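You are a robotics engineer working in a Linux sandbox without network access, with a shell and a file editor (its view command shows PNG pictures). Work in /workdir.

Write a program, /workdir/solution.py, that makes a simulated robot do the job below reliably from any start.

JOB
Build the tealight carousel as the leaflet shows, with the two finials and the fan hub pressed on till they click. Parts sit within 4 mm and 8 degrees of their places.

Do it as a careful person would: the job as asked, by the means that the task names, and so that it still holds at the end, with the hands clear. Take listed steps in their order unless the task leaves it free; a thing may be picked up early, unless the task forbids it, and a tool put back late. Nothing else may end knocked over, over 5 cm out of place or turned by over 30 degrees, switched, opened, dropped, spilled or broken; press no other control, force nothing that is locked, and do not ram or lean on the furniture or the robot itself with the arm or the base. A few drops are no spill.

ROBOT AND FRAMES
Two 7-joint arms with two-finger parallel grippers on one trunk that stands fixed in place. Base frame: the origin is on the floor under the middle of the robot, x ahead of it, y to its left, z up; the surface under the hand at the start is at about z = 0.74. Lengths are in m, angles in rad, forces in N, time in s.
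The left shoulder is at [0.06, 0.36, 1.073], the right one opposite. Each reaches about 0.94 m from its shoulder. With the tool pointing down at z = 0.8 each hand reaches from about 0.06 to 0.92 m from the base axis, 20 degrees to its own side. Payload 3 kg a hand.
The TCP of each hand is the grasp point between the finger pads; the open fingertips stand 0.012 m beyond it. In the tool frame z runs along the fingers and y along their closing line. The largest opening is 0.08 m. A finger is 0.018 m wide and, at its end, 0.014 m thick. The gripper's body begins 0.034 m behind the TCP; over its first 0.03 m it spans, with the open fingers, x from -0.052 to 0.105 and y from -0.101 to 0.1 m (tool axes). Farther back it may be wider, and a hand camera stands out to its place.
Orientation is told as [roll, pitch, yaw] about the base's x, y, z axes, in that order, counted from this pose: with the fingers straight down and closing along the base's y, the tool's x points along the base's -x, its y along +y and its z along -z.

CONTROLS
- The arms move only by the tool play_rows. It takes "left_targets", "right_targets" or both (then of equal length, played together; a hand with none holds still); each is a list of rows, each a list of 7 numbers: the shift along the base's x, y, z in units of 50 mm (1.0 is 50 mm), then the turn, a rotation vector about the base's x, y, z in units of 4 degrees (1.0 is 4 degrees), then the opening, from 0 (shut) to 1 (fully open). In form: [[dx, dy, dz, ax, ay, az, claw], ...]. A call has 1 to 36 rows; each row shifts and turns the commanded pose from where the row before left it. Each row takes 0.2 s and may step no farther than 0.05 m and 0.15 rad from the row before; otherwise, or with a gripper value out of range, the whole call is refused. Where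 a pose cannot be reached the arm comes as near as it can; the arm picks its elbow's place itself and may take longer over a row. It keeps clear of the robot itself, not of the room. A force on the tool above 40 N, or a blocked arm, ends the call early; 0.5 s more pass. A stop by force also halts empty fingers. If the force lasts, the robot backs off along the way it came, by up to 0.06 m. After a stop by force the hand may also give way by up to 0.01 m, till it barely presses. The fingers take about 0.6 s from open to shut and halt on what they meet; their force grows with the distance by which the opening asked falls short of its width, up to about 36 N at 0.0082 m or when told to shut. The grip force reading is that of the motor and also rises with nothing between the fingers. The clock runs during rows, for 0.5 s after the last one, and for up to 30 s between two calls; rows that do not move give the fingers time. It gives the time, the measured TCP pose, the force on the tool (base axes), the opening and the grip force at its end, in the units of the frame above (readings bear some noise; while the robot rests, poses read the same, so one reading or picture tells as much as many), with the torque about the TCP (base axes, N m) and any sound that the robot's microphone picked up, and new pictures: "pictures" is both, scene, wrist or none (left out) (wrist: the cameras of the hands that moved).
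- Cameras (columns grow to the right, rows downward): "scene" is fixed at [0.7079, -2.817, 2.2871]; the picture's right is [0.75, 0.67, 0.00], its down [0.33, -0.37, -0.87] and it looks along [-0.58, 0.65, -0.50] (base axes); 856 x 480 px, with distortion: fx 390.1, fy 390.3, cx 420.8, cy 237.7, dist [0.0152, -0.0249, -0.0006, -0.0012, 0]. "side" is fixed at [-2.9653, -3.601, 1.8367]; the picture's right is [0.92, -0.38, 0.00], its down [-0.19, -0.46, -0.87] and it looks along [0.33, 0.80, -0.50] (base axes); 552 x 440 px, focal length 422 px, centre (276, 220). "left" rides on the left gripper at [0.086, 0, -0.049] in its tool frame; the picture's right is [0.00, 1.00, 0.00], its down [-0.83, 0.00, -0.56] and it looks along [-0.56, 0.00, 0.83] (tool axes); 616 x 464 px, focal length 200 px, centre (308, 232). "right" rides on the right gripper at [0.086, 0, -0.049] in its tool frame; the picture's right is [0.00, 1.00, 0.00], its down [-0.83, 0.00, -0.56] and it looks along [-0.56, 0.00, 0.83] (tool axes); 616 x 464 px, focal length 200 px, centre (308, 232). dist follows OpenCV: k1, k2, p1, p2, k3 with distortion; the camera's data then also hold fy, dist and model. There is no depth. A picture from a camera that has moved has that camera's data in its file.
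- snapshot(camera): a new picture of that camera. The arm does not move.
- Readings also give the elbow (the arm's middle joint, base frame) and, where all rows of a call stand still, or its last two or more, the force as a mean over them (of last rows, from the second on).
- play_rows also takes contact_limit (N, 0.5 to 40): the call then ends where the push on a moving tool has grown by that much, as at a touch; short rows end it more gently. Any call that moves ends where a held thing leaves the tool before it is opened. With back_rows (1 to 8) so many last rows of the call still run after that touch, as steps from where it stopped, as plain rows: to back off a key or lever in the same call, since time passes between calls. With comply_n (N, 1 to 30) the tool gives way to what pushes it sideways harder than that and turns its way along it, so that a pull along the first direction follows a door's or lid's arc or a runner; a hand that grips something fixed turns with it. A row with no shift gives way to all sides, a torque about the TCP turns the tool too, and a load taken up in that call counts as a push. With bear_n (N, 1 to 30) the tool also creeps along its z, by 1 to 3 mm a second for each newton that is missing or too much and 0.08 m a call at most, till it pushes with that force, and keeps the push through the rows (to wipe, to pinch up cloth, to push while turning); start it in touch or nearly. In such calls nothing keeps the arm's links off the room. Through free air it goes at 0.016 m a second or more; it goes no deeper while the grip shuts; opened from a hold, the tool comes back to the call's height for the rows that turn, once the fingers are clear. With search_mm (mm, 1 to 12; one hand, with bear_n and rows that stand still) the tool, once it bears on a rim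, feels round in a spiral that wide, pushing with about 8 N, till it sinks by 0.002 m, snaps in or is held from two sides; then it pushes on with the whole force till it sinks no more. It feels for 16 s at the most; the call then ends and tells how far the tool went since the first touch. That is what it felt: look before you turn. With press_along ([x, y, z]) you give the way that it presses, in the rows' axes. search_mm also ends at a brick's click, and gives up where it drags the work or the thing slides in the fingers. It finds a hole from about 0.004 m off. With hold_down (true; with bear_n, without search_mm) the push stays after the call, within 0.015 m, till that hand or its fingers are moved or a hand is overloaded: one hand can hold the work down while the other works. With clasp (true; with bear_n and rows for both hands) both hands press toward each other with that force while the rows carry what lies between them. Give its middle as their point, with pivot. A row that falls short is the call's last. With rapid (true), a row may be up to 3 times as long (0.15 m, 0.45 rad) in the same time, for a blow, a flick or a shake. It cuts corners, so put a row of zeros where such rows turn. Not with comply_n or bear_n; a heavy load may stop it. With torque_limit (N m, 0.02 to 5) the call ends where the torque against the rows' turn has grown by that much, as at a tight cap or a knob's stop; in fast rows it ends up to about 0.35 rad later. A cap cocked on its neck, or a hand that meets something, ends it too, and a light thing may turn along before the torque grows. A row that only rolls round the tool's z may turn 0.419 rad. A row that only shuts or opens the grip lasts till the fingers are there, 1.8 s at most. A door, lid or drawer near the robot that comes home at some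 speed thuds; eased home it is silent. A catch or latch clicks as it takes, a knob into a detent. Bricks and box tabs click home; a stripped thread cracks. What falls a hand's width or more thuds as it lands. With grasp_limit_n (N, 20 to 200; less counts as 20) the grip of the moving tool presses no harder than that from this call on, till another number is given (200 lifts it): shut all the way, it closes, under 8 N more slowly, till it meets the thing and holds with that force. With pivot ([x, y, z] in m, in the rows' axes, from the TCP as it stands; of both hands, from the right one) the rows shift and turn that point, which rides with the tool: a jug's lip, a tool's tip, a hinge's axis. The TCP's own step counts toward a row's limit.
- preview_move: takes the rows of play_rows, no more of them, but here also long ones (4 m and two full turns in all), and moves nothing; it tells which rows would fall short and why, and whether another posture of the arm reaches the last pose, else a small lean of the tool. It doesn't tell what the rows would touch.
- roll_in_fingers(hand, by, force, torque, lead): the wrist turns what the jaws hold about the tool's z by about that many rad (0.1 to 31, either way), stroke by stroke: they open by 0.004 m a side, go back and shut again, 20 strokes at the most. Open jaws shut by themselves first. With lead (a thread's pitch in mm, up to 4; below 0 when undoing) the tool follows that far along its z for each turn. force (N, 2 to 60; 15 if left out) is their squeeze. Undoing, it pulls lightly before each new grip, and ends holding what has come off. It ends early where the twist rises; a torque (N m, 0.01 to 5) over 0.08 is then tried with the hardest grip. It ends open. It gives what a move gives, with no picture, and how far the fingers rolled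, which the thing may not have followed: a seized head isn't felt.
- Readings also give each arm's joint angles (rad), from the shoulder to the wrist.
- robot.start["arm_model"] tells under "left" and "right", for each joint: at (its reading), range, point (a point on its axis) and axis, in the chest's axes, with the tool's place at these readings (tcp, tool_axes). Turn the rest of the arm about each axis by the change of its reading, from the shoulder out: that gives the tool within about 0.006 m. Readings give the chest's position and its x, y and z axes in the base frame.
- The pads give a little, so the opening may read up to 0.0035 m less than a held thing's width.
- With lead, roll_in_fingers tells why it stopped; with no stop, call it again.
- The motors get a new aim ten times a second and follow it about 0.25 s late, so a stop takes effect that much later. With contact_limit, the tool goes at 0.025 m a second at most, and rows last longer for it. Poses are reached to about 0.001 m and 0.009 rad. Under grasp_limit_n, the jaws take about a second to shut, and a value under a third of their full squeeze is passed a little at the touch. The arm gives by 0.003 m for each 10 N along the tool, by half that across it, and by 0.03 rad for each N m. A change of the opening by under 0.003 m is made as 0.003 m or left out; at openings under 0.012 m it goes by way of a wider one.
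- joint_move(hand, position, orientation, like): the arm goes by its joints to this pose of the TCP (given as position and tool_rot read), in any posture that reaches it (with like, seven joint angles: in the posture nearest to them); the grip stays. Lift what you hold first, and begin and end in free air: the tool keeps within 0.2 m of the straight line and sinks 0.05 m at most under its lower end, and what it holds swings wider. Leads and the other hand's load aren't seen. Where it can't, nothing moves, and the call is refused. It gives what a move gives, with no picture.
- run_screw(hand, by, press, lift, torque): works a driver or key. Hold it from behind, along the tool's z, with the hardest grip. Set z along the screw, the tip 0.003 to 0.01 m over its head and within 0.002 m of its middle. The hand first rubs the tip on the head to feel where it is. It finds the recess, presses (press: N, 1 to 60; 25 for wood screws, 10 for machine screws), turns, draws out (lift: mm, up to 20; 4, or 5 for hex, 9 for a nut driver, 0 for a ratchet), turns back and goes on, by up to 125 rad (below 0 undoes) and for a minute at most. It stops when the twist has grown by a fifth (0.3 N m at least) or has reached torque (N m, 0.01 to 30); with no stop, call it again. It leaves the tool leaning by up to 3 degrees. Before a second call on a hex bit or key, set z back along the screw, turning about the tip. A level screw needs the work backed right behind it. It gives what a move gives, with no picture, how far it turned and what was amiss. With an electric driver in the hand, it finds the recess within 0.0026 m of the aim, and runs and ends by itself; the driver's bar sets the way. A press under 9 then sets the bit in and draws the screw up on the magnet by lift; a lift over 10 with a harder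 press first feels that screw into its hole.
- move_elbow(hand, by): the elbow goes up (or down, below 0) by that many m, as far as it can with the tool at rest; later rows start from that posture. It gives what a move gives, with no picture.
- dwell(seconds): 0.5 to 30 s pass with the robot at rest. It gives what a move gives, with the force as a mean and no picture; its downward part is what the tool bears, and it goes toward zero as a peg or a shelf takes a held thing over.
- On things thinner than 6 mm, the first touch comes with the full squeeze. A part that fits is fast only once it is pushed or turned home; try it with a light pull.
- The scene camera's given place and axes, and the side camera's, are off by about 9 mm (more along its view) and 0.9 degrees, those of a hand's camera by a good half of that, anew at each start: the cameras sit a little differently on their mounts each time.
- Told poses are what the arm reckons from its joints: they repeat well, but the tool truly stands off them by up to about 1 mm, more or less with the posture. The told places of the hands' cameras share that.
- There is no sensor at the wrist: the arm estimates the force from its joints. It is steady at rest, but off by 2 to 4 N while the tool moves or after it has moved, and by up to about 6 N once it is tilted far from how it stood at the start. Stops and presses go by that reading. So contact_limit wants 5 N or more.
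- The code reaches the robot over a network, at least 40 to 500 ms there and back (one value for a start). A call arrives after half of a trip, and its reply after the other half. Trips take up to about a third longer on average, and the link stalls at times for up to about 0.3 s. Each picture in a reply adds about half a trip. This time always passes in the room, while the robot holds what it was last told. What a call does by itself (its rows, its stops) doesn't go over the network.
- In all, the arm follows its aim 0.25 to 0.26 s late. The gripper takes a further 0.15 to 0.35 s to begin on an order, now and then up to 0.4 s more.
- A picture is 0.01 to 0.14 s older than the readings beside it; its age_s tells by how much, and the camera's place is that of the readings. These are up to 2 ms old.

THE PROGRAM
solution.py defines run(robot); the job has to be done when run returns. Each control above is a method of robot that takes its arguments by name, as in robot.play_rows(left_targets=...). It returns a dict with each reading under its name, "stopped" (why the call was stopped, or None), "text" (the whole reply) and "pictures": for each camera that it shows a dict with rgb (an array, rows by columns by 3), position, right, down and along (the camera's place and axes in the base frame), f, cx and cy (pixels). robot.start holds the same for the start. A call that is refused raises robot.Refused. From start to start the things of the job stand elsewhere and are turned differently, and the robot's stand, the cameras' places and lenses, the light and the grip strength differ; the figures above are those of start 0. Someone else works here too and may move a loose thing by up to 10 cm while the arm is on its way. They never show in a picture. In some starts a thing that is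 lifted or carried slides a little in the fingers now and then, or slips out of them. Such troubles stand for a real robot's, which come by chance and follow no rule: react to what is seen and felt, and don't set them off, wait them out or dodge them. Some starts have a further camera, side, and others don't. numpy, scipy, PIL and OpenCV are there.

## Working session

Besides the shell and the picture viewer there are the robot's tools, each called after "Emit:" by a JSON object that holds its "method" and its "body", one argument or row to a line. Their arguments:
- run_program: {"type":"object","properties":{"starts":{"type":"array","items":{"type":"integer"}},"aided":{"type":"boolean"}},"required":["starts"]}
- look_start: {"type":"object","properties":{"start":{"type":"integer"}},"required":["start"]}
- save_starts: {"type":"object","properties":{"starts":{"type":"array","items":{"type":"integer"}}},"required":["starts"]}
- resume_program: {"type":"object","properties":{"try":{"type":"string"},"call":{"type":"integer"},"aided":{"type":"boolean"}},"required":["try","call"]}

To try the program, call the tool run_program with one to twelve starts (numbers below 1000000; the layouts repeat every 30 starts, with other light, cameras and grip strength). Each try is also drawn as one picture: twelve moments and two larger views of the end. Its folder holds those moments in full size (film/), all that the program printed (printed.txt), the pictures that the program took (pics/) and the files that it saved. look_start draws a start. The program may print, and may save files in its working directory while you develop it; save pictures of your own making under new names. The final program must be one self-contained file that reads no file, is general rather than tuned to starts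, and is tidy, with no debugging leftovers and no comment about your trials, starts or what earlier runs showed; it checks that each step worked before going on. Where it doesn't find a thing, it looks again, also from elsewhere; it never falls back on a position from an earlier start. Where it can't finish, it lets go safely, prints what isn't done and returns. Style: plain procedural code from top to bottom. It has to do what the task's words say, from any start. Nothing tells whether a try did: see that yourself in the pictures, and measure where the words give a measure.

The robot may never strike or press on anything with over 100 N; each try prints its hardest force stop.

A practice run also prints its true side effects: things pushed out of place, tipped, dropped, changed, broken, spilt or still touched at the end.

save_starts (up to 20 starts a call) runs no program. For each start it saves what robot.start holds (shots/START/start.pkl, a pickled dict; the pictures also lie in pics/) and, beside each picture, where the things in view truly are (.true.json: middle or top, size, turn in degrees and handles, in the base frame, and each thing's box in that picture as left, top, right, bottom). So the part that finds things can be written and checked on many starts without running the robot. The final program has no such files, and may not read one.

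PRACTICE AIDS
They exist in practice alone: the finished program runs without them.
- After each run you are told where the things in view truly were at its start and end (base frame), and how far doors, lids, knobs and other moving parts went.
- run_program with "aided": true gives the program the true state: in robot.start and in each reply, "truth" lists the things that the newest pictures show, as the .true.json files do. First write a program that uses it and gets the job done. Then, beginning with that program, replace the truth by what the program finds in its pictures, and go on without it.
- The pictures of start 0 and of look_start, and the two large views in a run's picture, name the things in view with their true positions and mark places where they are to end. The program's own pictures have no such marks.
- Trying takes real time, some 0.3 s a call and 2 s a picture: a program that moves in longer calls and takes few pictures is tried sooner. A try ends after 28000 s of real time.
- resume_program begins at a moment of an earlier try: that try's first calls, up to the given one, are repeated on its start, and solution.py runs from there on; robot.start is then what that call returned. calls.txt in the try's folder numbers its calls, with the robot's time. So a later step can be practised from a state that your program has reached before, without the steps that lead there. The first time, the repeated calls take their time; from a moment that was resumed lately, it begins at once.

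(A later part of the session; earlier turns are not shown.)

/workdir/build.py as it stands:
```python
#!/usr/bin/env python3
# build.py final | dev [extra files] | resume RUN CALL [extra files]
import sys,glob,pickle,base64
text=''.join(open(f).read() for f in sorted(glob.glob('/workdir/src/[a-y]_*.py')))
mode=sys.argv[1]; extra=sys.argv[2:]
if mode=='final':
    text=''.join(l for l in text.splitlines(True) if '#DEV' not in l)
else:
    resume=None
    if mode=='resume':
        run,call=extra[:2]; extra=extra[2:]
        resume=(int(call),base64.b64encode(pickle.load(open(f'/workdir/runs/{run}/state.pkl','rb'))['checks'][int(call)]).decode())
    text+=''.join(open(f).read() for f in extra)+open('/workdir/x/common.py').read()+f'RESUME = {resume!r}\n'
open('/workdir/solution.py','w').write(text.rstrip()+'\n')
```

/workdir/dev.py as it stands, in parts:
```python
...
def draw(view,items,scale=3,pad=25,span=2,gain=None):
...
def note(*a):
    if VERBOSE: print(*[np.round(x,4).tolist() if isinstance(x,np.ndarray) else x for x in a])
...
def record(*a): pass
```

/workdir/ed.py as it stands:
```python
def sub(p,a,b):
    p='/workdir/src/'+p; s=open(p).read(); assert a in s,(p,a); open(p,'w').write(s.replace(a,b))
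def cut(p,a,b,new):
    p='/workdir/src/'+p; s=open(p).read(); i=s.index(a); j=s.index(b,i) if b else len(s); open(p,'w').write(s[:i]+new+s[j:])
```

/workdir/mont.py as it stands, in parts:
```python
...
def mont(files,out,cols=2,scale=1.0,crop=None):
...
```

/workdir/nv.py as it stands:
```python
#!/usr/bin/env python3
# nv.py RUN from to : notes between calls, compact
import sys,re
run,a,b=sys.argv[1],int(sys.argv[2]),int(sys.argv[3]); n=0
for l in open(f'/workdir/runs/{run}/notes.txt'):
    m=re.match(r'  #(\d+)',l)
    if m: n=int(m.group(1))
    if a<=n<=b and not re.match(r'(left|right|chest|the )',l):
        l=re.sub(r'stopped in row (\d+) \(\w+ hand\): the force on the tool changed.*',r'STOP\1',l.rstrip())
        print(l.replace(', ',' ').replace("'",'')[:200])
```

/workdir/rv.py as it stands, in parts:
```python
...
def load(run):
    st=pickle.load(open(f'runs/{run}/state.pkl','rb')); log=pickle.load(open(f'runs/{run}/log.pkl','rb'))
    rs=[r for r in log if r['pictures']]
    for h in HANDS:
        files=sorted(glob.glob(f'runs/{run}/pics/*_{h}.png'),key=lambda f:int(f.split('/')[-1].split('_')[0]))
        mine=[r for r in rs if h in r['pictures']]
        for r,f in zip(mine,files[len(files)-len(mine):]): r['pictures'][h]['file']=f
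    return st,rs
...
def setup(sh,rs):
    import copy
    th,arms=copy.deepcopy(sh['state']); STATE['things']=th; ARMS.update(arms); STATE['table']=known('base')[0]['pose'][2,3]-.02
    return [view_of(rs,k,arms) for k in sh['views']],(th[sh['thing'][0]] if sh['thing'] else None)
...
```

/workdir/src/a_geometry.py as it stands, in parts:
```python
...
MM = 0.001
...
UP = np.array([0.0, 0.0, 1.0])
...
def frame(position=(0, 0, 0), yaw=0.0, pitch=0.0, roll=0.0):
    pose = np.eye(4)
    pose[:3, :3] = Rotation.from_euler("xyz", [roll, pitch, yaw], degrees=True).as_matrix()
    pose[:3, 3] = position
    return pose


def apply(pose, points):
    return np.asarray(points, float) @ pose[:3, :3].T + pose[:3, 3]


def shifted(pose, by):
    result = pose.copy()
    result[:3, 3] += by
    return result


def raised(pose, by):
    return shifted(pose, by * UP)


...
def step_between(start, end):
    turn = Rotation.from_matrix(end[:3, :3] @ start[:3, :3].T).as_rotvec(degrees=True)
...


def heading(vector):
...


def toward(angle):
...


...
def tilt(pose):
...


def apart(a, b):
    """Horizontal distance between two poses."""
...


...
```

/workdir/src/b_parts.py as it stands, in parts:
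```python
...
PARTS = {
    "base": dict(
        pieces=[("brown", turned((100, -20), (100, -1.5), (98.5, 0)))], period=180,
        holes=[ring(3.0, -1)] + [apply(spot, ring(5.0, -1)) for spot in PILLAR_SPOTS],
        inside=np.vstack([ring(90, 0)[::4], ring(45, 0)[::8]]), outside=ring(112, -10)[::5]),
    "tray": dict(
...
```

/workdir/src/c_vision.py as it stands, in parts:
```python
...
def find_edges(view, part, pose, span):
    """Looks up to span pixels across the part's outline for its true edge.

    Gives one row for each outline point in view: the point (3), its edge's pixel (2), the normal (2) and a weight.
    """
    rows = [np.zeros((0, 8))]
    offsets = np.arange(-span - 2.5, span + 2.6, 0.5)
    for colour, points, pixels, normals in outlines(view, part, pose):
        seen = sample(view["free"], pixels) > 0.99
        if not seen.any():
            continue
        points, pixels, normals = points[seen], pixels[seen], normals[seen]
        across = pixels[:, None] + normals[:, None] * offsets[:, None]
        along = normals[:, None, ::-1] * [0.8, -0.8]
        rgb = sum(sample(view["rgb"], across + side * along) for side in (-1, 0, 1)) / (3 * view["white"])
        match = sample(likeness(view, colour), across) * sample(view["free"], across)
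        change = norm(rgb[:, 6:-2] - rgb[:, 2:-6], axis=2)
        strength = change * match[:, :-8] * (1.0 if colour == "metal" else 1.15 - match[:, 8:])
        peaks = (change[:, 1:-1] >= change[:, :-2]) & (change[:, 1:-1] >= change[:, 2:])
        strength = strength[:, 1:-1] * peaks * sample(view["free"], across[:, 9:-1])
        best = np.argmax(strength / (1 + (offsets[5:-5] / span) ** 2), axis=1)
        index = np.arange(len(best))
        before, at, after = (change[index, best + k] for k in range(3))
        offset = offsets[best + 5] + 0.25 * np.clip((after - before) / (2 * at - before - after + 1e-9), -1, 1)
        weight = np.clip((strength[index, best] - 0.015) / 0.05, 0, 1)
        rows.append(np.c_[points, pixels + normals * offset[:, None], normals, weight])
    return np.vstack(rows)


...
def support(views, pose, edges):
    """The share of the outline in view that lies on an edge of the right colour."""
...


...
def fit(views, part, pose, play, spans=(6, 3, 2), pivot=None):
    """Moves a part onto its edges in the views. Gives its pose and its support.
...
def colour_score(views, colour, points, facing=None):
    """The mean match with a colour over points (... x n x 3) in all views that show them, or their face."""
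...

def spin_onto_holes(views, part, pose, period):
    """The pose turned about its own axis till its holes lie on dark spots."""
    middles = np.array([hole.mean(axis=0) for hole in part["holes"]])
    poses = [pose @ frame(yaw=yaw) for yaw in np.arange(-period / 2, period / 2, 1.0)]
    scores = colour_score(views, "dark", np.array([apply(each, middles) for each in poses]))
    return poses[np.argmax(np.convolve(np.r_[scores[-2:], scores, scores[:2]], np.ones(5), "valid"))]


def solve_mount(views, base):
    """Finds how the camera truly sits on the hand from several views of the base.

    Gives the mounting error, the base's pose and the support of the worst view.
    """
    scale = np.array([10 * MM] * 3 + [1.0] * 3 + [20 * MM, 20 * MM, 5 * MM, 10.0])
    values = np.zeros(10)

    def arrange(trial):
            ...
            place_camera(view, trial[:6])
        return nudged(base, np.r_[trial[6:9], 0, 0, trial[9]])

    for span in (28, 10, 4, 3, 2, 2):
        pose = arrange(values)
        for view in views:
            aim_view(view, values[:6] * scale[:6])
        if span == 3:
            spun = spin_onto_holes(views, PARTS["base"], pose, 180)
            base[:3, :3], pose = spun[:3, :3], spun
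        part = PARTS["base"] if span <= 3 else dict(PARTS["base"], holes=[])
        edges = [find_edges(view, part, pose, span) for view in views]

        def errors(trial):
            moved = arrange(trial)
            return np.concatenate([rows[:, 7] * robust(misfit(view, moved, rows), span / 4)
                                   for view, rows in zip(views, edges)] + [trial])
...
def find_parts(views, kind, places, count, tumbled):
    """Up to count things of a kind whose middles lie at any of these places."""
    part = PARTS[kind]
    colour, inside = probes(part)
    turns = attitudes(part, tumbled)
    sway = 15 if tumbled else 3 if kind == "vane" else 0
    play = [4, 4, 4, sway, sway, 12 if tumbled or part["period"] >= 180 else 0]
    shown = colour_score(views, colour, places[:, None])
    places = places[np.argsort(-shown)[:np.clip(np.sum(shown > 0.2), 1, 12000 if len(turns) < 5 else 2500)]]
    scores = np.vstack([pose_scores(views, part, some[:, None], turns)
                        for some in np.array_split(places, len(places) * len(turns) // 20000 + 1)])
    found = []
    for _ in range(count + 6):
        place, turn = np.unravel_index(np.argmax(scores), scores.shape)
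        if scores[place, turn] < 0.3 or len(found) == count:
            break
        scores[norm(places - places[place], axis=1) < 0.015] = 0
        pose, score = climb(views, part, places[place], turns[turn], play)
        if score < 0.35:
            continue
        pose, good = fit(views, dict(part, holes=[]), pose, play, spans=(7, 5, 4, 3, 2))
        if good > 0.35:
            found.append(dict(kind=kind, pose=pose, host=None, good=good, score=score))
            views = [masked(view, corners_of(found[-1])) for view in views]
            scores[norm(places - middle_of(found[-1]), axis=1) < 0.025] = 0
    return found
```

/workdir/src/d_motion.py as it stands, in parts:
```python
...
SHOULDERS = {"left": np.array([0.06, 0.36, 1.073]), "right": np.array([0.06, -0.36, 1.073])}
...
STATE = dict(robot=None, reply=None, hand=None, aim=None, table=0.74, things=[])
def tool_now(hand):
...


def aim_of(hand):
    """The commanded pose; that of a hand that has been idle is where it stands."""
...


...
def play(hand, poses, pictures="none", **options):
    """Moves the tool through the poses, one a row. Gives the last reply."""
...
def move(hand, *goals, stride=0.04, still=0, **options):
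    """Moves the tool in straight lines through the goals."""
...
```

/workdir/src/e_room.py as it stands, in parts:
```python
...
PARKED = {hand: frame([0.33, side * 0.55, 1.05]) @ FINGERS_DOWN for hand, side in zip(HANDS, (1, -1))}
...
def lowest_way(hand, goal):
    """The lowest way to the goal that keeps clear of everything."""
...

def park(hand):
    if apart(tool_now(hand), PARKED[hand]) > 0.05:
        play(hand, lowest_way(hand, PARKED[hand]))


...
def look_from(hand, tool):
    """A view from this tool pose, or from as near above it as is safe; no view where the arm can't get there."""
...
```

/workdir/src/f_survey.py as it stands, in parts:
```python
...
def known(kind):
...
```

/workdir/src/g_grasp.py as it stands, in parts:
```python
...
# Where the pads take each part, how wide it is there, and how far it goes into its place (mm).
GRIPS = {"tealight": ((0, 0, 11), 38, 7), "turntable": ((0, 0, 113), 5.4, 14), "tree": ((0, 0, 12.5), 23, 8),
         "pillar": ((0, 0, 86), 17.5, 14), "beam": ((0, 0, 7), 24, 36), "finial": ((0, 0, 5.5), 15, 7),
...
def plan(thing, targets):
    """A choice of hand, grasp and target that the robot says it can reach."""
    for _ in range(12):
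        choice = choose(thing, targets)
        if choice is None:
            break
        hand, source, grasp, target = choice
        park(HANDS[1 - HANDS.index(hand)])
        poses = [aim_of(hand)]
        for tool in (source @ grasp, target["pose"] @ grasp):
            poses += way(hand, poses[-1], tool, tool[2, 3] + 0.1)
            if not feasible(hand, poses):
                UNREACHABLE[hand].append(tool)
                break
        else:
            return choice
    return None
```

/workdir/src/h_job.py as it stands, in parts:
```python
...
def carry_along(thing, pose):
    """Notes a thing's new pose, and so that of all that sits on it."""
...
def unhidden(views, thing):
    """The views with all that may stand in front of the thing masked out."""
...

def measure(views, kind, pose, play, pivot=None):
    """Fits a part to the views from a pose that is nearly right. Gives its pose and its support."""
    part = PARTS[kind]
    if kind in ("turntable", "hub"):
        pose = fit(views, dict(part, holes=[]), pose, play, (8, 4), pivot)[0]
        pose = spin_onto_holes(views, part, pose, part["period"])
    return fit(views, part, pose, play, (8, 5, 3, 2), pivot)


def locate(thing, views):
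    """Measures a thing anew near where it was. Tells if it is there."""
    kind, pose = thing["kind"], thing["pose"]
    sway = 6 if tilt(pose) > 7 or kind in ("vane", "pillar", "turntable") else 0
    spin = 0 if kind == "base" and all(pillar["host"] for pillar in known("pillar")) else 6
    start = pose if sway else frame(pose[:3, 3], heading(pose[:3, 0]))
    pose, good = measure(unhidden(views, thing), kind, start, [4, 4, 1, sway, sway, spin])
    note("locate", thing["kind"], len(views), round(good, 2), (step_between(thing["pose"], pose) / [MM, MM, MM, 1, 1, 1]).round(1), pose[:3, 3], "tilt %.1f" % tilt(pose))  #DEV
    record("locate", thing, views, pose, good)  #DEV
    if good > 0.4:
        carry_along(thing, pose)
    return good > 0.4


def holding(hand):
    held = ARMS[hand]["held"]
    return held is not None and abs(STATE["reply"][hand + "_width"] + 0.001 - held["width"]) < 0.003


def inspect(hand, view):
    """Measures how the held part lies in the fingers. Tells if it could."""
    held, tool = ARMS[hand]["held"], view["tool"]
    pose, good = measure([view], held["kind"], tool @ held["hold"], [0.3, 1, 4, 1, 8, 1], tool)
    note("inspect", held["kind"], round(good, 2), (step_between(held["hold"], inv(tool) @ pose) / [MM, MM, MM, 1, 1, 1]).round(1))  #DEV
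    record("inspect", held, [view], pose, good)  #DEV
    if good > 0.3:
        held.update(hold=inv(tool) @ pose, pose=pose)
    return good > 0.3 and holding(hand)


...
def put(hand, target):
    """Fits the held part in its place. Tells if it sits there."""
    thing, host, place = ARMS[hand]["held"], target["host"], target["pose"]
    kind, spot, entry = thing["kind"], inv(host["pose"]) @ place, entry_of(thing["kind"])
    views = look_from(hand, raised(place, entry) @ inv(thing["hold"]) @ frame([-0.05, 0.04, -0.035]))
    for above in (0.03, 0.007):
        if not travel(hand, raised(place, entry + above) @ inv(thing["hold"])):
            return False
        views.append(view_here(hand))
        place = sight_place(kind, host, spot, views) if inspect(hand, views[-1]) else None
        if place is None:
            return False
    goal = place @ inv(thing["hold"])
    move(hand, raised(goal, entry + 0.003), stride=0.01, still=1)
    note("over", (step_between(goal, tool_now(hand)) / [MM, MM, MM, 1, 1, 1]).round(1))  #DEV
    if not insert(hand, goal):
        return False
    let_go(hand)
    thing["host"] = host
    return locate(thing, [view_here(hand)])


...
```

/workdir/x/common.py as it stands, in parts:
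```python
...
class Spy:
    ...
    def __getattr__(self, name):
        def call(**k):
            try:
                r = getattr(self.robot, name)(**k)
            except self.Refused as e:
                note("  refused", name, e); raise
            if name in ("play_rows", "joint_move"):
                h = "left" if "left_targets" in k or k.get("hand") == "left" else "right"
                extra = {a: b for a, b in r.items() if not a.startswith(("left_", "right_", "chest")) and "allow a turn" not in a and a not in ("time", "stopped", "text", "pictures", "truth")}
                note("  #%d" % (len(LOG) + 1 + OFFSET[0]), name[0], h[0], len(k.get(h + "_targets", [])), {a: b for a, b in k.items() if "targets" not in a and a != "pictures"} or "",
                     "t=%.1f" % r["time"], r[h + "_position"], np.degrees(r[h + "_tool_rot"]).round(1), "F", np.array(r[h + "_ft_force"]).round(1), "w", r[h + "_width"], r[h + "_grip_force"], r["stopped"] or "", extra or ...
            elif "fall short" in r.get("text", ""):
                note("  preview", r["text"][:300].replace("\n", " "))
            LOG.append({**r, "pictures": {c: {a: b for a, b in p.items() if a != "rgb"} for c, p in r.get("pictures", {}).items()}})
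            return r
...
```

View /workdir/v/r.png

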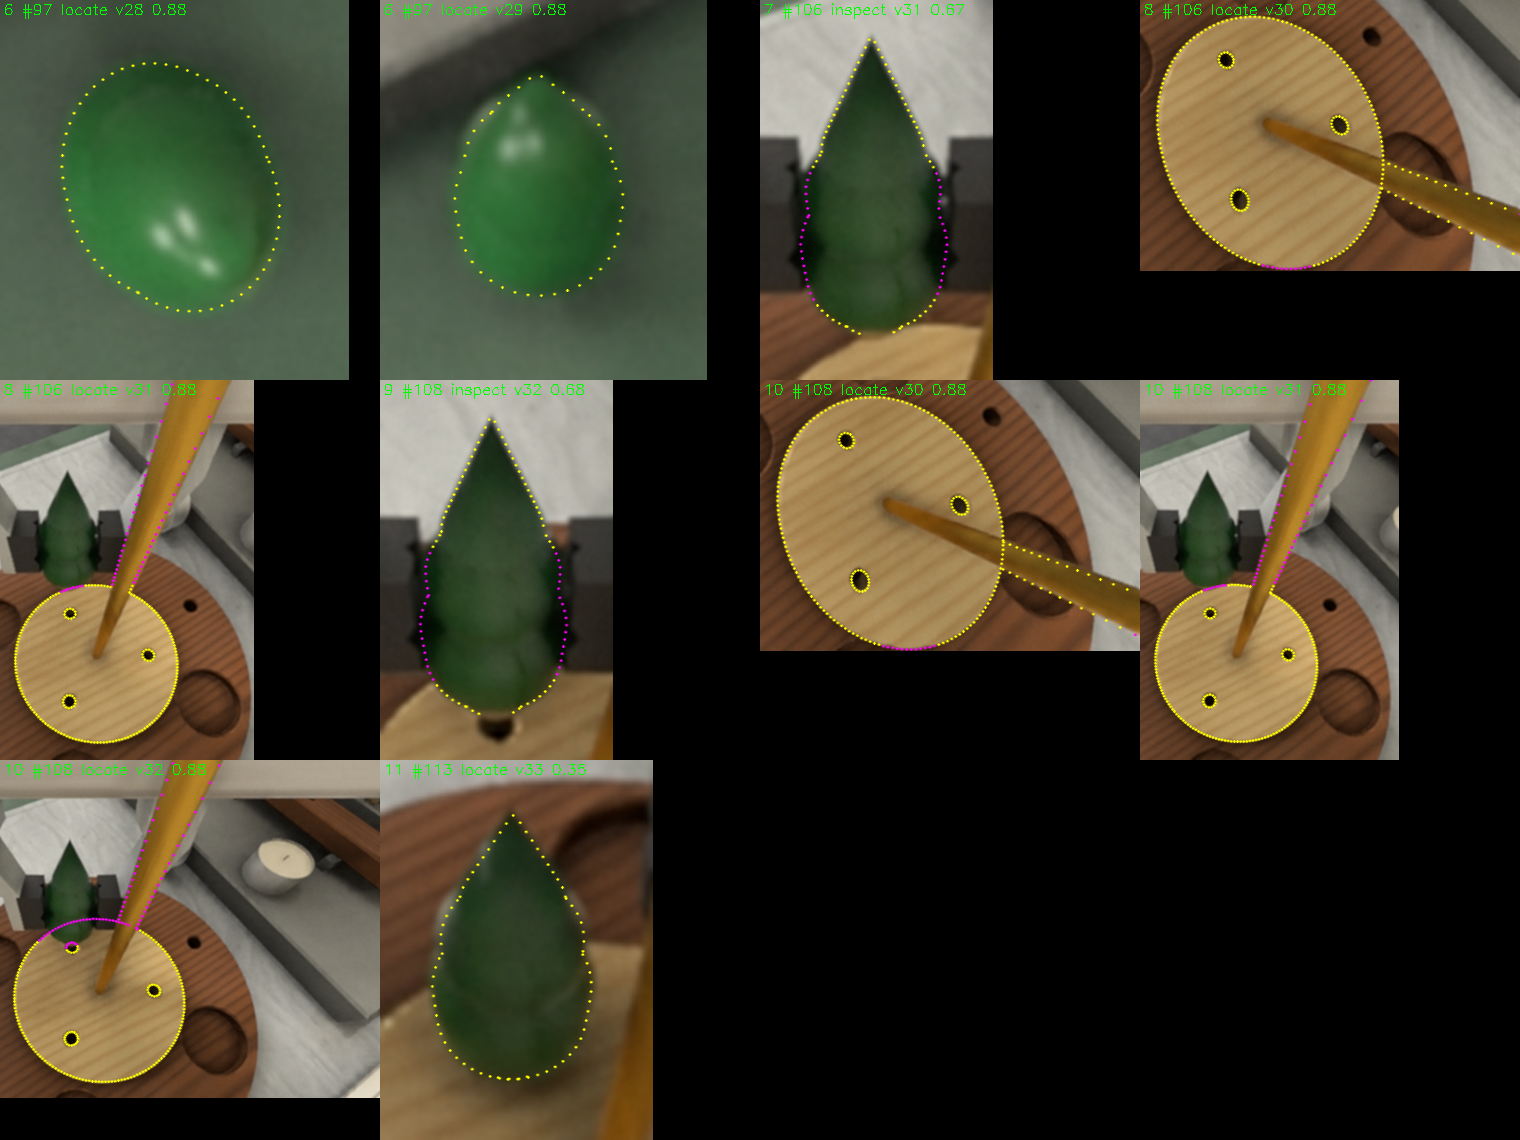

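```bash
cd /workdir; python3 - <<'E'
from ed import *
sub('g_grasp.py','((0, 0, 11), 38, 7)','((0, 0, 12), 38, 7)')
sub('c_vision.py','''        weight = np.clip((strength[index, best] - 0.015) / 0.05, 0, 1)''','''        contrast = strength[index, best] / (0.2 + 0.8 * np.minimum(rgb[index, best + 5].mean(axis=1), 1))
        weight = np.clip((contrast - 0.02) / 0.06, 0, 1)''')
cut('h_job.py','def measure','def locate','')
sub('c_vision.py','def solve_mount','''def measure(views, kind, pose, play, pivot=None):
    """Fits a part to the views from a pose that is nearly right. Gives its pose and its support."""
    part = PARTS[kind]
    if kind in ("turntable", "hub"):
        pose = fit(views, dict(part, holes=[]), pose, play, (8, 4), pivot)[0]
        pose = spin_onto_holes(views, part, pose, part["period"])
    return fit(views, part, pose, play, (8, 5, 4, 3, 2), pivot)


def solve_mount''')
sub('c_vision.py','''fit(views, dict(part, holes=[]), pose, play, spans=(7, 5, 4, 3, 2))''','''measure(views, kind, pose, play)''')
sub('e_room.py','''def park(hand):
    if apart(tool_now(hand), PARKED[hand]) > 0.05:
        play(hand, lowest_way(hand, PARKED[hand]))
''','''def raise_elbow(hand):
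    """Brings the elbow back over the arm if it has swung aside."""
    aside = toward(heading(tool_now(hand)[:3, 3] - SHOULDERS[hand]) + 90)
    if abs((STATE["reply"][hand + "_elbow"] - SHOULDERS[hand]) @ aside) > 0.1:
        STATE["reply"] = STATE["robot"].move_elbow(hand=hand, by=0.2)
        STATE.update(hand=hand, aim=tool_now(hand))


def park(hand):
    if apart(tool_now(hand), PARKED[hand]) > 0.05:
        play(hand, lowest_way(hand, PARKED[hand]))
        raise_elbow(hand)
''')
sub('g_grasp.py','''        poses = [aim_of(hand)]
''','''        raise_elbow(hand)
        poses = [aim_of(hand)]
''')
sub('h_job.py','''    spin = 0 if kind == "base" and all(pillar["host"] for pillar in known("pillar")) else 6
''','''    spin = 6 if PARTS[kind]["period"] or tilt(pose) > 7 else 0
''')
sub('h_job.py','good > 0.4','good > 0.33')
sub('h_job.py','''    move(hand, raised(goal, entry + 0.003), stride=0.01, still=1)
''','''    if kind == "beam":
        tip = apply(known("turntable")[0]["pose"], 0.13 * UP)
        move(hand, shifted(goal, np.r_[(tip - place[:3, 3])[:2], entry + 0.003]), stride=0.01, still=1)
        move(hand, raised(goal, 0.022), stride=0.003, contact_limit=8)
    else:
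        move(hand, raised(goal, entry + 0.003), stride=0.01, still=1)
''')
E
sed -i 's/if name in ("play_rows", "joint_move"):/if name in ("play_rows", "joint_move", "move_elbow"):/; s/a not in ("time", "stopped", "text", "pictures", "truth")/a not in ("time", "stopped", "text", "pictures", "truth", "head pan tilt")/; s/extra or "", "PIC/extra or "", r[h + "_elbow"] if name == "move_elbow" else "", "PIC/' x/common.py; ./build.py dev
```

```text
(no output)
```

Emit:
{"method": "run_program", "body": {
  "starts": [1,10]
}}

```text
start 1: the program ran to its end; ended at 193 s after 100 calls; force stops 0; side effects: none; picture: runs/014_start1/film.png
truly, at the start (base frame, m): carousel base middle [0.694, 0.152, 0.75], turned -89.0 degrees; carousel turntable middle [0.72, -0.165, 0.817], turned -90.0 degrees; green wooden tree middle [0.603, -0.1, 0.778], turned -90.0 degrees; green wooden tree middle [0.603, -0.153, 0.778], turned -90.0 degrees; green wooden tree middle [0.553, -0.267, 0.768], turned -49.0 degrees; turned pillar middle [0.75, -0.007, 0.808], turned -90.0 degrees; turned pillar middle [0.75, -0.063, 0.808], turned -90.0 degrees; cross beam middle [0.638, 0.383, 0.772], turned 0.0 degrees; fan vane middle [0.518, 0.479, 0.775], turned 90.0 degrees; fan vane middle [0.566, 0.479, 0.775], turned 90.0 degrees; fan vane middle [0.614, 0.479, 0.775], turned 90.0 degrees; fan vane middle [0.662, 0.479, 0.775], turned 90.0 degrees; fan vane middle [0.71, 0.479, 0.775], turned 90.0 degrees; fan vane middle [0.758, 0.479, 0.775], turned 90.0 degrees; cream tealight middle [0.495, 0.353, 0.766], turned -175.0 degrees; cream tealight middle [0.607, 0.275, 0.759], turned 0.0 degrees
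truly, at the end (base frame, m): carousel base middle [0.694, 0.152, 0.75], turned -89.0 degrees; carousel turntable middle [0.72, -0.165, 0.817], turned -90.0 degrees; green wooden tree middle [0.603, -0.1, 0.778], turned -90.0 degrees; green wooden tree middle [0.603, -0.153, 0.778], turned -90.0 degrees; green wooden tree middle [0.553, -0.267, 0.768], turned -49.0 degrees; turned pillar middle [0.75, -0.007, 0.808], turned -90.0 degrees; turned pillar middle [0.75, -0.063, 0.808], turned -90.0 degrees; cross beam middle [0.638, 0.383, 0.772], turned 0.0 degrees; fan vane middle [0.518, 0.479, 0.775], turned 90.0 degrees; fan vane middle [0.566, 0.479, 0.775], turned 90.0 degrees; fan vane middle [0.614, 0.479, 0.775], turned 90.0 degrees; fan vane middle [0.662, 0.479, 0.775], turned 90.0 degrees; fan vane middle [0.71, 0.479, 0.775], turned 90.0 degrees; fan vane middle [0.758, 0.479, 0.775], turned 90.0 degrees; cream tealight middle [0.637, 0.198, 0.761], turned 171.0 degrees; cream tealight middle [0.607, 0.275, 0.759], turned 0.0 degrees
failed tealight

start 10: the program ran to its end; ended at 639 s after 313 calls; force stops 0; side effects: carousel beam is still touched; picture: runs/014_start10/film.png
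truly, at the start (base frame, m): carousel base middle [0.428, 0.109, 0.75], turned -81.0 degrees; carousel turntable middle [0.52, -0.215, 0.817], turned -90.0 degrees; green wooden tree middle [0.339, -0.319, 0.768], turned 128.0 degrees; green wooden tree middle [0.403, -0.203, 0.778], turned -90.0 degrees; green wooden tree middle [0.403, -0.256, 0.778], turned -90.0 degrees; turned pillar middle [0.55, -0.057, 0.808], turned -90.0 degrees; turned pillar middle [0.55, -0.113, 0.808], turned -90.0 degrees; cross beam middle [0.437, 0.335, 0.772], turned 0.0 degrees; fan vane middle [0.316, 0.43, 0.775], turned 90.0 degrees; fan vane middle [0.364, 0.43, 0.775], turned 90.0 degrees; fan vane middle [0.412, 0.431, 0.775], turned 90.0 degrees; fan vane middle [0.46, 0.431, 0.775], turned 90.0 degrees; fan vane middle [0.508, 0.431, 0.775], turned 90.0 degrees; fan vane middle [0.556, 0.431, 0.775], turned 90.0 degrees; cream tealight middle [0.269, 0.342, 0.759], turned 93.0 degrees; cream tealight middle [0.402, 0.274, 0.766], turned -90.0 degrees
truly, at the end (base frame, m): carousel base middle [0.428, 0.109, 0.75], turned -81.0 degrees; carousel turntable middle [0.43, 0.108, 0.819], turned -84.0 degrees; green wooden tree middle [0.442, 0.137, 0.794], turned 177.0 degrees; green wooden tree middle [0.448, 0.084, 0.793], turned -9.0 degrees; green wooden tree middle [0.399, 0.106, 0.795], turned 8.0 degrees; turned pillar middle [0.416, 0.188, 0.81], turned -35.0 degrees; turned pillar middle [0.441, 0.03, 0.81], turned -81.0 degrees; cross beam middle [0.429, 0.102, 0.898], turned -82.0 degrees; fan vane middle [0.316, 0.43, 0.775], turned 90.0 degrees; fan vane middle [0.364, 0.43, 0.775], turned 90.0 degrees; fan vane middle [0.412, 0.431, 0.775], turned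 90.0 degrees; fan vane middle [0.46, 0.431, 0.775], turned 90.0 degrees; fan vane middle [0.508, 0.431, 0.775], turned 90.0 degrees; fan vane middle [0.556, 0.431, 0.775], turned 90.0 degrees; cream tealight middle [0.269, 0.342, 0.759], turned 93.0 degrees; cream tealight middle [0.492, 0.07, 0.761], turned -113.0 degrees
no plan tealight
failed beam
```

```bash
cd /workdir; grep -v "^  #" runs/014_start1/notes.txt | tail -12| cut -c1-160; tail -3 runs/014_start1/notes.txt | cut -c1-200; ./nv.py 014_start10 296 313; grep -E "^(inserted|searched|over)" runs/014_start10/notes.txt | tr -d ','; python3 rv.py 014_start10 beam 560 6
```

```text
choose tealight 0.99 left [0.4946, 0.353, 0.7802, -44.5454, -0.4927, -0.21] [0.636, 0.1995, 0.7742, -59.1201, 0.0, 0.0]
locate tealight 2 0.87 [-0.1, 0.3, -0.7, 0.5, 0.2, 0.0] [0.4946, 0.3531, 0.758] tilt 0.0
inspect tealight 0.95 [0.1, -0.2, -0.6, 0.1, 0.9, 0.0]
locate base 2 0.8 [-0.2, 0.2, 0.6, 0.0, 0.0, 0.4] [0.694, 0.1524, 0.7603] tilt 0.0
inspect tealight 0.89 [-0.2, -0.1, 0.1, -0.2, -0.1, 0.0]
locate base 3 0.81 [0.2, -0.2, 0.3, 0.0, 0.0, 0.2] [0.6942, 0.1522, 0.7605] tilt 0.0
over [0.2, -0.1, 10.1, 0.0, 0.0, -0.1]
inserted tealight [1.9283, -0.4436, -0.4165]
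locate tealight 1 0.75 [-2.0, 1.8, 2.7, 0.3, -0.1, 0.0] [0.6356, 0.2001, 0.7558] tilt 0.0
CHECKPOINT 89 tealight real 73
choose tealight 2.22 left [0.8207, 0.4364, 0.7624, -23.0299, -0.0783, -0.9722] [0.638, 0.1025, 0.775, -73.5695, 0.0, 0.0]
locate tealight 2 0.43 [-0.1, 0.3, 0.5, 0.9, -0.3, 0.0] [0.8205, 0.4364, 0.7414] tilt 0.0
  #98 p l 5  t=189.0 [0.8205, 0.436, 0.7936] [-0.1, 0.2, -23.2] F [0.0, 1.5, -0.6] w 0.0503 0.1    
  #99 p l 7 {'contact_limit': 7} t=191.1 [0.8203, 0.4363, 0.7627] [-0.1, 0.2, -23.2] F [1.2, 1.5, 0.3] w 0.0503 0.0    
  #100 p l 2  t=192.9 [0.8203, 0.4365, 0.7628] [-0.1, 0.2, -22.9] F [1.3, 1.4, 0.2] w 0.0 24.4    
  #297 p l 7  t=590.6 [0.4358 0.334 0.8276] [-0.1 -0.2 0.6] F [-1.0 0.1 -0.1] w 0.0353 0.1  {head pan tilt: [0.204 0.951]}
  #298 p l 2  t=591.7 [0.4359 0.3341 0.8277] [-0.1 -0.2 0.6] F [-1.0 0.3 -0.3] w 0.0353 0.1  {head pan tilt: [0.204 0.951]}  PIC77
locate beam 2 0.87 [0.7 1.0 0.4 0.0 0.0 -0.1] [0.437 0.3352 0.7671] tilt 0.0
  #299 p l 5  t=593.6 [0.4368 0.3353 0.8079] [-0.1 -0.2 0.6] F [-1.7 -0.8 -0.3] w 0.0353 0.0  {head pan tilt: [0.204 0.951]}
  #300 p l 7 {contact_limit: 7} t=595.8 [0.4371 0.3354 0.7779] [-0.1 -0.2 0.6] F [-1.5 0.3 -2.7] w 0.0353 0.1  {head pan tilt: [0.204 0.951]}
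  #301 p l 2  t=597.3 [0.4372 0.3355 0.7777] [-0.2 0.3 0.6] F [0.1 -0.8 -1.6] w 0.0232 31.5  {head pan tilt: [0.204 0.951]}
  #302 p l 6  t=599.2 [0.4375 0.3354 0.7999] [-0.2 0.3 0.6] F [-1.9 -0.6 -2.6] w 0.0232 31.2  {head pan tilt: [0.204 0.951]}
  #304 p l 21  t=604.5 [0.4755 0.0657 0.9369] [-0.2 0.2 -80.7] F [-0.7 0.4 -2.3] w 0.0232 31.1  {head pan tilt: [0.204 0.951]}
  #305 p l 2  t=605.7 [0.4756 0.0658 0.9371] [-0.1 0.2 -80.7] F [-0.6 0.5 -2.0] w 0.0232 31.6  {head pan tilt: [0.204 0.951]}  PIC78
  #306 p l 6  t=607.7 [0.4285 0.1087 0.9338] [0.1 -0.1 -80.7] F [-0.9 0.7 -1.7] w 0.0232 30.6  {head pan tilt: [0.204 0.951]}
  #307 p l 2  t=608.9 [0.4286 0.1087 0.9335] [0.1 -0.1 -80.7] F [-1.0 0.6 -1.8] w 0.0232 31.0  {head pan tilt: [0.204 0.951]}  PIC79
inspect beam 0.76 [0.2 0.4 -0.5 0.0 -0.3 -0.1]
locate pillar 2 0.85 [-1.1 -0.0 0.0 -1.0 0.8 -0.0] [0.4407 0.0288 0.7602] tilt 1.1
locate pillar 2 1.0 [0.5 -0.0 0.2 0.1 -0.3 -0.0] [0.4165 0.1879 0.7603] tilt 0.1
locate turntable 2 0.76 [-0.5 -0.3 0.6 1.2 -1.3 19.4] [0.4287 0.1095 0.7622] tilt 3.3
pins [0.4422 0.0302 0.8722] [0.4164 0.1878 0.8723] tip [0.4214 0.1077 0.8919] 0.15970074218504932
  #308 p l 6  t=611.1 [0.4285 0.1083 0.9095] [0.1 0.4 -80.7] F [-0.9 0.1 -1.4] w 0.0232 31.4  {head pan tilt: [0.204 0.951]}
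  #309 p l 2  t=612.2 [0.4286 0.1083 0.9095] [0.0 0.4 -80.7] F [-0.8 0.0 -1.4] w 0.0232 30.7  {head pan tilt: [0.204 0.951]}  PIC80
inspect beam 0.82 [0.1 0.3 0.0 -0.0 0.1 -0.1]
locate pillar 3 0.87 [0.0 -0.5 0.0 -0.3 -0.1 0.0] [0.4407 0.0284 0.7603] tilt 1.2
locate pillar 3 1.0 [0.0 -0.0 0.2 -0.0 0.0 0.0] [0.4165 0.1879 0.7606] tilt 0.0
locate turntable 3 0.76 [0.0 0.2 0.5 3.6 2.7 -31.8] [0.4288 0.1097 0.7626] tilt 3.5
pins [0.442 0.0303 0.8722] [0.4165 0.1878 0.8726] tip [0.4251 0.1026 0.8924] 0.15959063029092393
  #310 p l 2  t=613.7 [0.4245 0.1022 0.9057] [0.0 0.4 -81.2] F [-0.8 -1.9 -1.5] w 0.0232 31.6  {head pan tilt: [0.204 0.951]}
  #311 p l 7 {contact_limit: 8} t=615.0 [0.4258 0.1034 0.9036] [0.0 0.5 -81.2] F [-2.0 -1.9 -0.1] w 0.0232 31.5 STOP3
over [-2.8 -5.1 36.9 0.3 0.0 -0.2]
  #312 p l 30 {bear_n: 12 press_along: [0 0 -1]} t=621.7 [0.4269 0.1021 0.9034] [0.5 0.4 -81.2] F [-1.0 -1.4 10.7] w 0.0232 30.9  {head pan tilt: [0.204 0.951]}
inserted beam [-1.7401 -6.4256 36.674]
  #313 p l 10 {bear_n: 12 press_along: [0 0 -1] search_mm: 3} t=638.7 [0.4297 0.1021 0.9036] [0.5 -0.1 -82.1] F [-2.6 -1.1 5.4] w 0.0232 31.1  {the left tool went since the first touch: [0.0029 -0.000
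searched [1.0599 -6.4256 36.874]
over [0.0 0.3 10.2 0.2 0.2 -0.0]
inserted tealight [0.5262 -0.2604 0.3931]
over [0.2 0.2 10.0 0.1 0.1 0.2]
inserted tealight [0.5301 0.0581 0.7822]
over [0.4 -0.3 10.6 0.0 0.4 -0.1]
inserted tealight [0.8151 -0.7384 -0.05]
over [0.1 -0.2 16.9 -0.0 0.0 0.2]
inserted turntable [0.568 1.7037 1.5265]
over [0.2 -0.7 10.9 0.1 -0.0 0.0]
inserted tree [0.4026 1.689 -2.9422]
over [0.5 -0.2 10.9 0.2 0.1 0.2]
inserted tree [-0.8762 1.3712 -2.6636]
over [0.5 -0.1 11.4 0.1 -0.4 -0.0]
inserted tree [1.8446 -2.2301 -4.9443]
over [0.4 0.1 17.3 0.2 0.0 -0.1]
inserted pillar [0.5427 0.8562 -0.5036]
over [-0.2 -0.5 17.7 -0.1 0.1 0.2]
inserted pillar [0.4797 0.5878 -0.0434]
over [-2.8 -5.1 36.9 0.3 0.0 -0.2]
inserted beam [-1.7401 -6.4256 36.674]
searched [1.0599 -6.4256 36.874]
```

View /workdir/v/r.png

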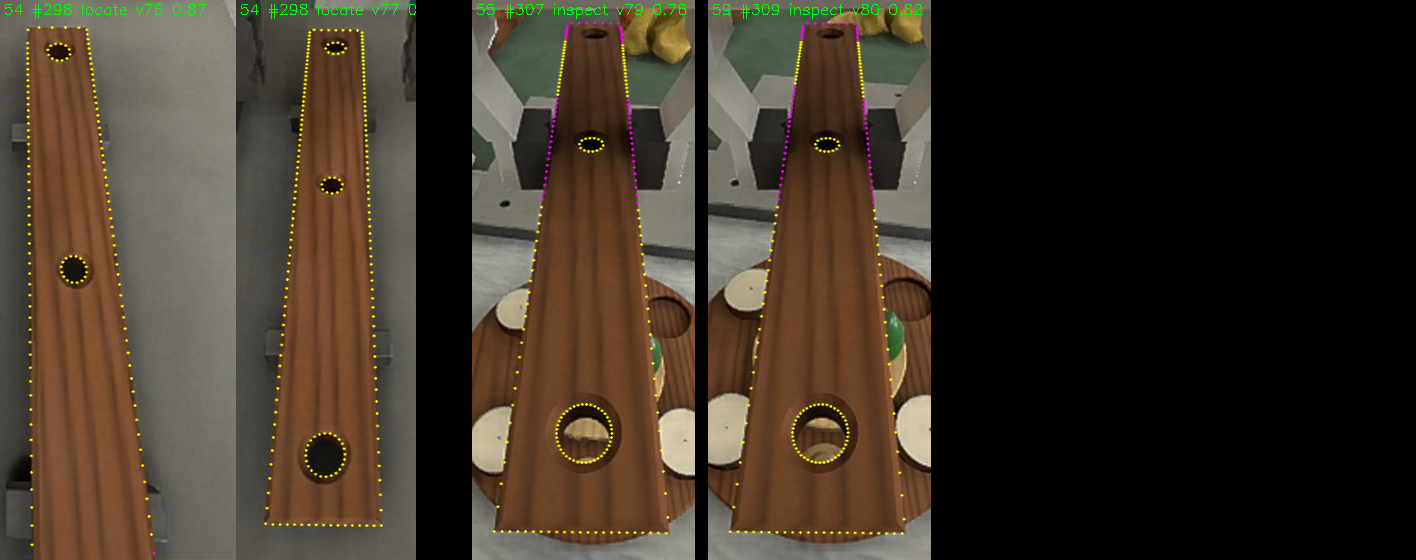

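```bash
cd /workdir; python3 - <<'E'
from rv import *
st,rs=load('014_start10'); ims=[]
sh=[s for s in st['shots'] if s['kind']=='turntable'][-1]
views,thing=setup(sh,rs)
for v in unhidden(views,thing): ims.append(draw(v,[(PARTS['turntable'],sh['pose'])],480,40))
st,rs=load('014_start1'); sh=st['shots'][-1]
views,thing=setup(sh,rs)
for v in unhidden(views,thing): ims.append(draw(v,[(PARTS['tealight'],sh['pose'])],480,90))
mont(ims,'v/r.png',3)
E
```

```text
(no output)
```

View /workdir/v/r.png

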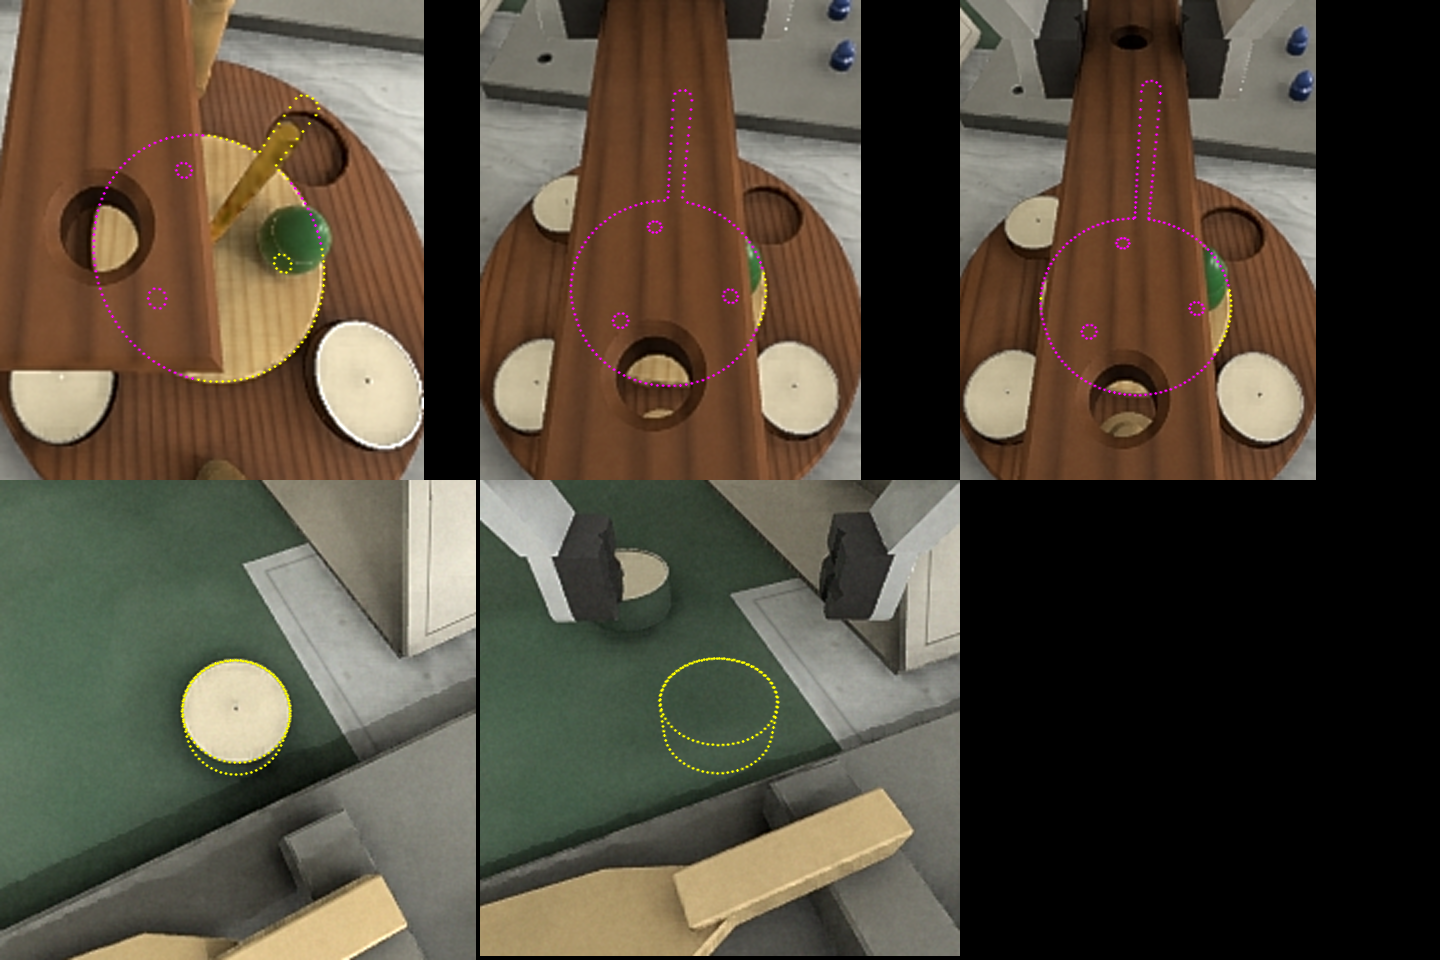

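```bash
cd /workdir; python3 - <<'E'
from ed import *
cut('c_vision.py','def measure','def solve_mount','''def measure(views, part, pose, play, pivot=None):
    """Fits a part to the views from a pose that is nearly right. Gives its pose and its support."""
    if part["holes"] and part["period"] < 180:
        pose = fit(views, dict(part, holes=[]), pose, play, (8, 4), pivot)[0]
        pose = spin_onto_holes(views, part, pose)
    return fit(views, part, pose, play, (8, 5, 4, 3, 2), pivot)


''')
cut('c_vision.py','def spin_onto_holes','def measure','''def spin_onto_holes(views, part, pose):
    """The pose turned about its own axis till its holes lie on dark spots."""
    middles = np.array([hole.mean(axis=0) for hole in part["holes"]])
    yaws = np.arange(-part["period"] / 2 - 2, part["period"] / 2 + 2.1)
    scores = colour_score(views, "dark", np.array([apply(pose @ frame(yaw=yaw), middles) for yaw in yaws]))
    return pose @ frame(yaw=yaws[2 + np.argmax(np.convolve(scores, np.ones(5), "valid") - 0.002 * np.abs(yaws[2:-2]))])


''')
sub('c_vision.py','spin_onto_holes(views, PARTS["base"], pose, 180)','spin_onto_holes(views, PARTS["base"], pose)')
sub('c_vision.py','measure(views, kind, pose, play)','measure(views, part, pose, play)')
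sub('h_job.py','measure([view], held["kind"],','measure([view], PARTS[held["kind"]],')
cut('h_job.py','def locate','def holding','''def as_seen(thing):
    """The thing's part without the holes that are filled."""
    part = PARTS[thing["kind"]]
    filled = [other["pose"][:2, 3] for other in STATE["things"] if other["host"] is thing]
    holes = [hole for hole in part["holes"]
             if all(norm(apply(thing["pose"], hole.mean(axis=0))[:2] - each) > 0.009 for each in filled)]
    return dict(part, holes=holes, period=part["period"] if len(holes) == len(part["holes"]) else 30)


def locate(thing, views):
    """Measures a thing anew near where it was. Tells if it is there, in the last view too."""
    kind, pose, part, views = thing["kind"], thing["pose"], as_seen(thing), unhidden(views, thing)
    sway = 6 if tilt(pose) > 7 or kind in ("vane", "pillar", "turntable", "hub") else 0
    spin = 6 if part["holes"] or kind == "vane" or tilt(pose) > 7 else 0
    start = pose if sway else frame(pose[:3, 3], heading(pose[:3, 0]))
    pose, good = measure(views, part, start, [4, 4, 1, sway, sway, spin])
    edges = find_edges(views[-1], part, pose, 2)
    there = good > 0.33 and (len(edges) < 30 or support(views[-1:], pose, [edges]) > 0.2)
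    note("locate", thing["kind"], len(views), round(good, 2), round(support(views[-1:], pose, [edges]), 2), len(edges), (step_between(thing["pose"], pose) / [MM, MM, MM, 1, 1, 1]).round(1), pose[:3, 3], "tilt %.1f" % tilt(pose))  #DEV
    record("locate", thing, views, pose, good)  #DEV
    if there:
        carry_along(thing, pose)
    return there


''')
sub('h_job.py','''    views = look_from(hand, raised(place, entry) @ inv(thing["hold"]) @ frame([-0.05, 0.04, -0.035]))
''','''    views = [view for aside in ((0.045, -0.045) if kind == "beam" else (0.04,))
             for view in look_from(hand, raised(place, entry) @ inv(thing["hold"]) @ frame([-0.04, aside, -0.035]))]
''')
sub('h_job.py','else 12','else 10')
E
grep CHECKPOINT runs/014_start10/notes.txt | tail -1; ./build.py resume 014_start10 290 || true
```

```text
CHECKPOINT 289 beam real 255Traceback (most recent call last):
  File "/workdir/./build.py", line 12, in <module>
    resume=(int(call),base64.b64encode(pickle.load(open(f'/workdir/runs/{run}/state.pkl','rb'))['checks'][int(call)]).decode())
                                       ~~~~~~~~~~~~~~~~~~~~~~~~~~~~~~~~~~~~~~~~~~~~~~~~~~~~~~~~~~~~~~~~~~^^^^^^^^^^^
KeyError: 290
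```

```bash
cd /workdir; ./build.py resume 014_start10 289; sed -n 287,291p runs/014_start10/calls.txt
```

```text
287 570.3 s play_rows
288 572.2 s play_rows
289 573.3 s play_rows
290 581.1 s play_rows
291 581.4 s preview_move
```

Emit:
{"method": "resume_program", "body": {
  "try": "014_start10",
  "call": 289
}}

```text
start 10: the program ran to its end; ended at 672 s after 53 calls; force stops 0; side effects: none; picture: runs/015_start10/film.png
truly, at the start (base frame, m): carousel base middle [0.428, 0.109, 0.75], turned -81.0 degrees; carousel turntable middle [0.52, -0.215, 0.817], turned -90.0 degrees; green wooden tree middle [0.339, -0.319, 0.768], turned 128.0 degrees; green wooden tree middle [0.403, -0.203, 0.778], turned -90.0 degrees; green wooden tree middle [0.403, -0.256, 0.778], turned -90.0 degrees; turned pillar middle [0.55, -0.057, 0.808], turned -90.0 degrees; turned pillar middle [0.55, -0.113, 0.808], turned -90.0 degrees; cross beam middle [0.437, 0.335, 0.772], turned 0.0 degrees; fan vane middle [0.316, 0.43, 0.775], turned 90.0 degrees; fan vane middle [0.364, 0.43, 0.775], turned 90.0 degrees; fan vane middle [0.412, 0.431, 0.775], turned 90.0 degrees; fan vane middle [0.46, 0.431, 0.775], turned 90.0 degrees; fan vane middle [0.508, 0.431, 0.775], turned 90.0 degrees; fan vane middle [0.556, 0.431, 0.775], turned 90.0 degrees; cream tealight middle [0.269, 0.342, 0.759], turned 93.0 degrees; cream tealight middle [0.402, 0.274, 0.766], turned -90.0 degrees
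truly, at the end (base frame, m): carousel base middle [0.428, 0.109, 0.75], turned -81.0 degrees; carousel turntable middle [0.428, 0.109, 0.819], turned -84.0 degrees; green wooden tree middle [0.441, 0.138, 0.794], turned 178.0 degrees; green wooden tree middle [0.447, 0.084, 0.794], turned -9.0 degrees; green wooden tree middle [0.397, 0.106, 0.794], turned 9.0 degrees; turned pillar middle [0.416, 0.188, 0.81], turned -35.0 degrees; turned pillar middle [0.441, 0.03, 0.81], turned -81.0 degrees; cross beam middle [0.428, 0.109, 0.861], turned -81.0 degrees; fan vane middle [0.316, 0.43, 0.775], turned 90.0 degrees; fan vane middle [0.364, 0.43, 0.775], turned 90.0 degrees; fan vane middle [0.412, 0.431, 0.775], turned 90.0 degrees; fan vane middle [0.46, 0.431, 0.775], turned 90.0 degrees; fan vane middle [0.508, 0.431, 0.775], turned 90.0 degrees; fan vane middle [0.556, 0.431, 0.775], turned 90.0 degrees; cream tealight middle [0.269, 0.342, 0.759], turned 93.0 degrees; cream tealight middle [0.492, 0.07, 0.761], turned -113.0 degrees
no plan tealight
failed finial
```

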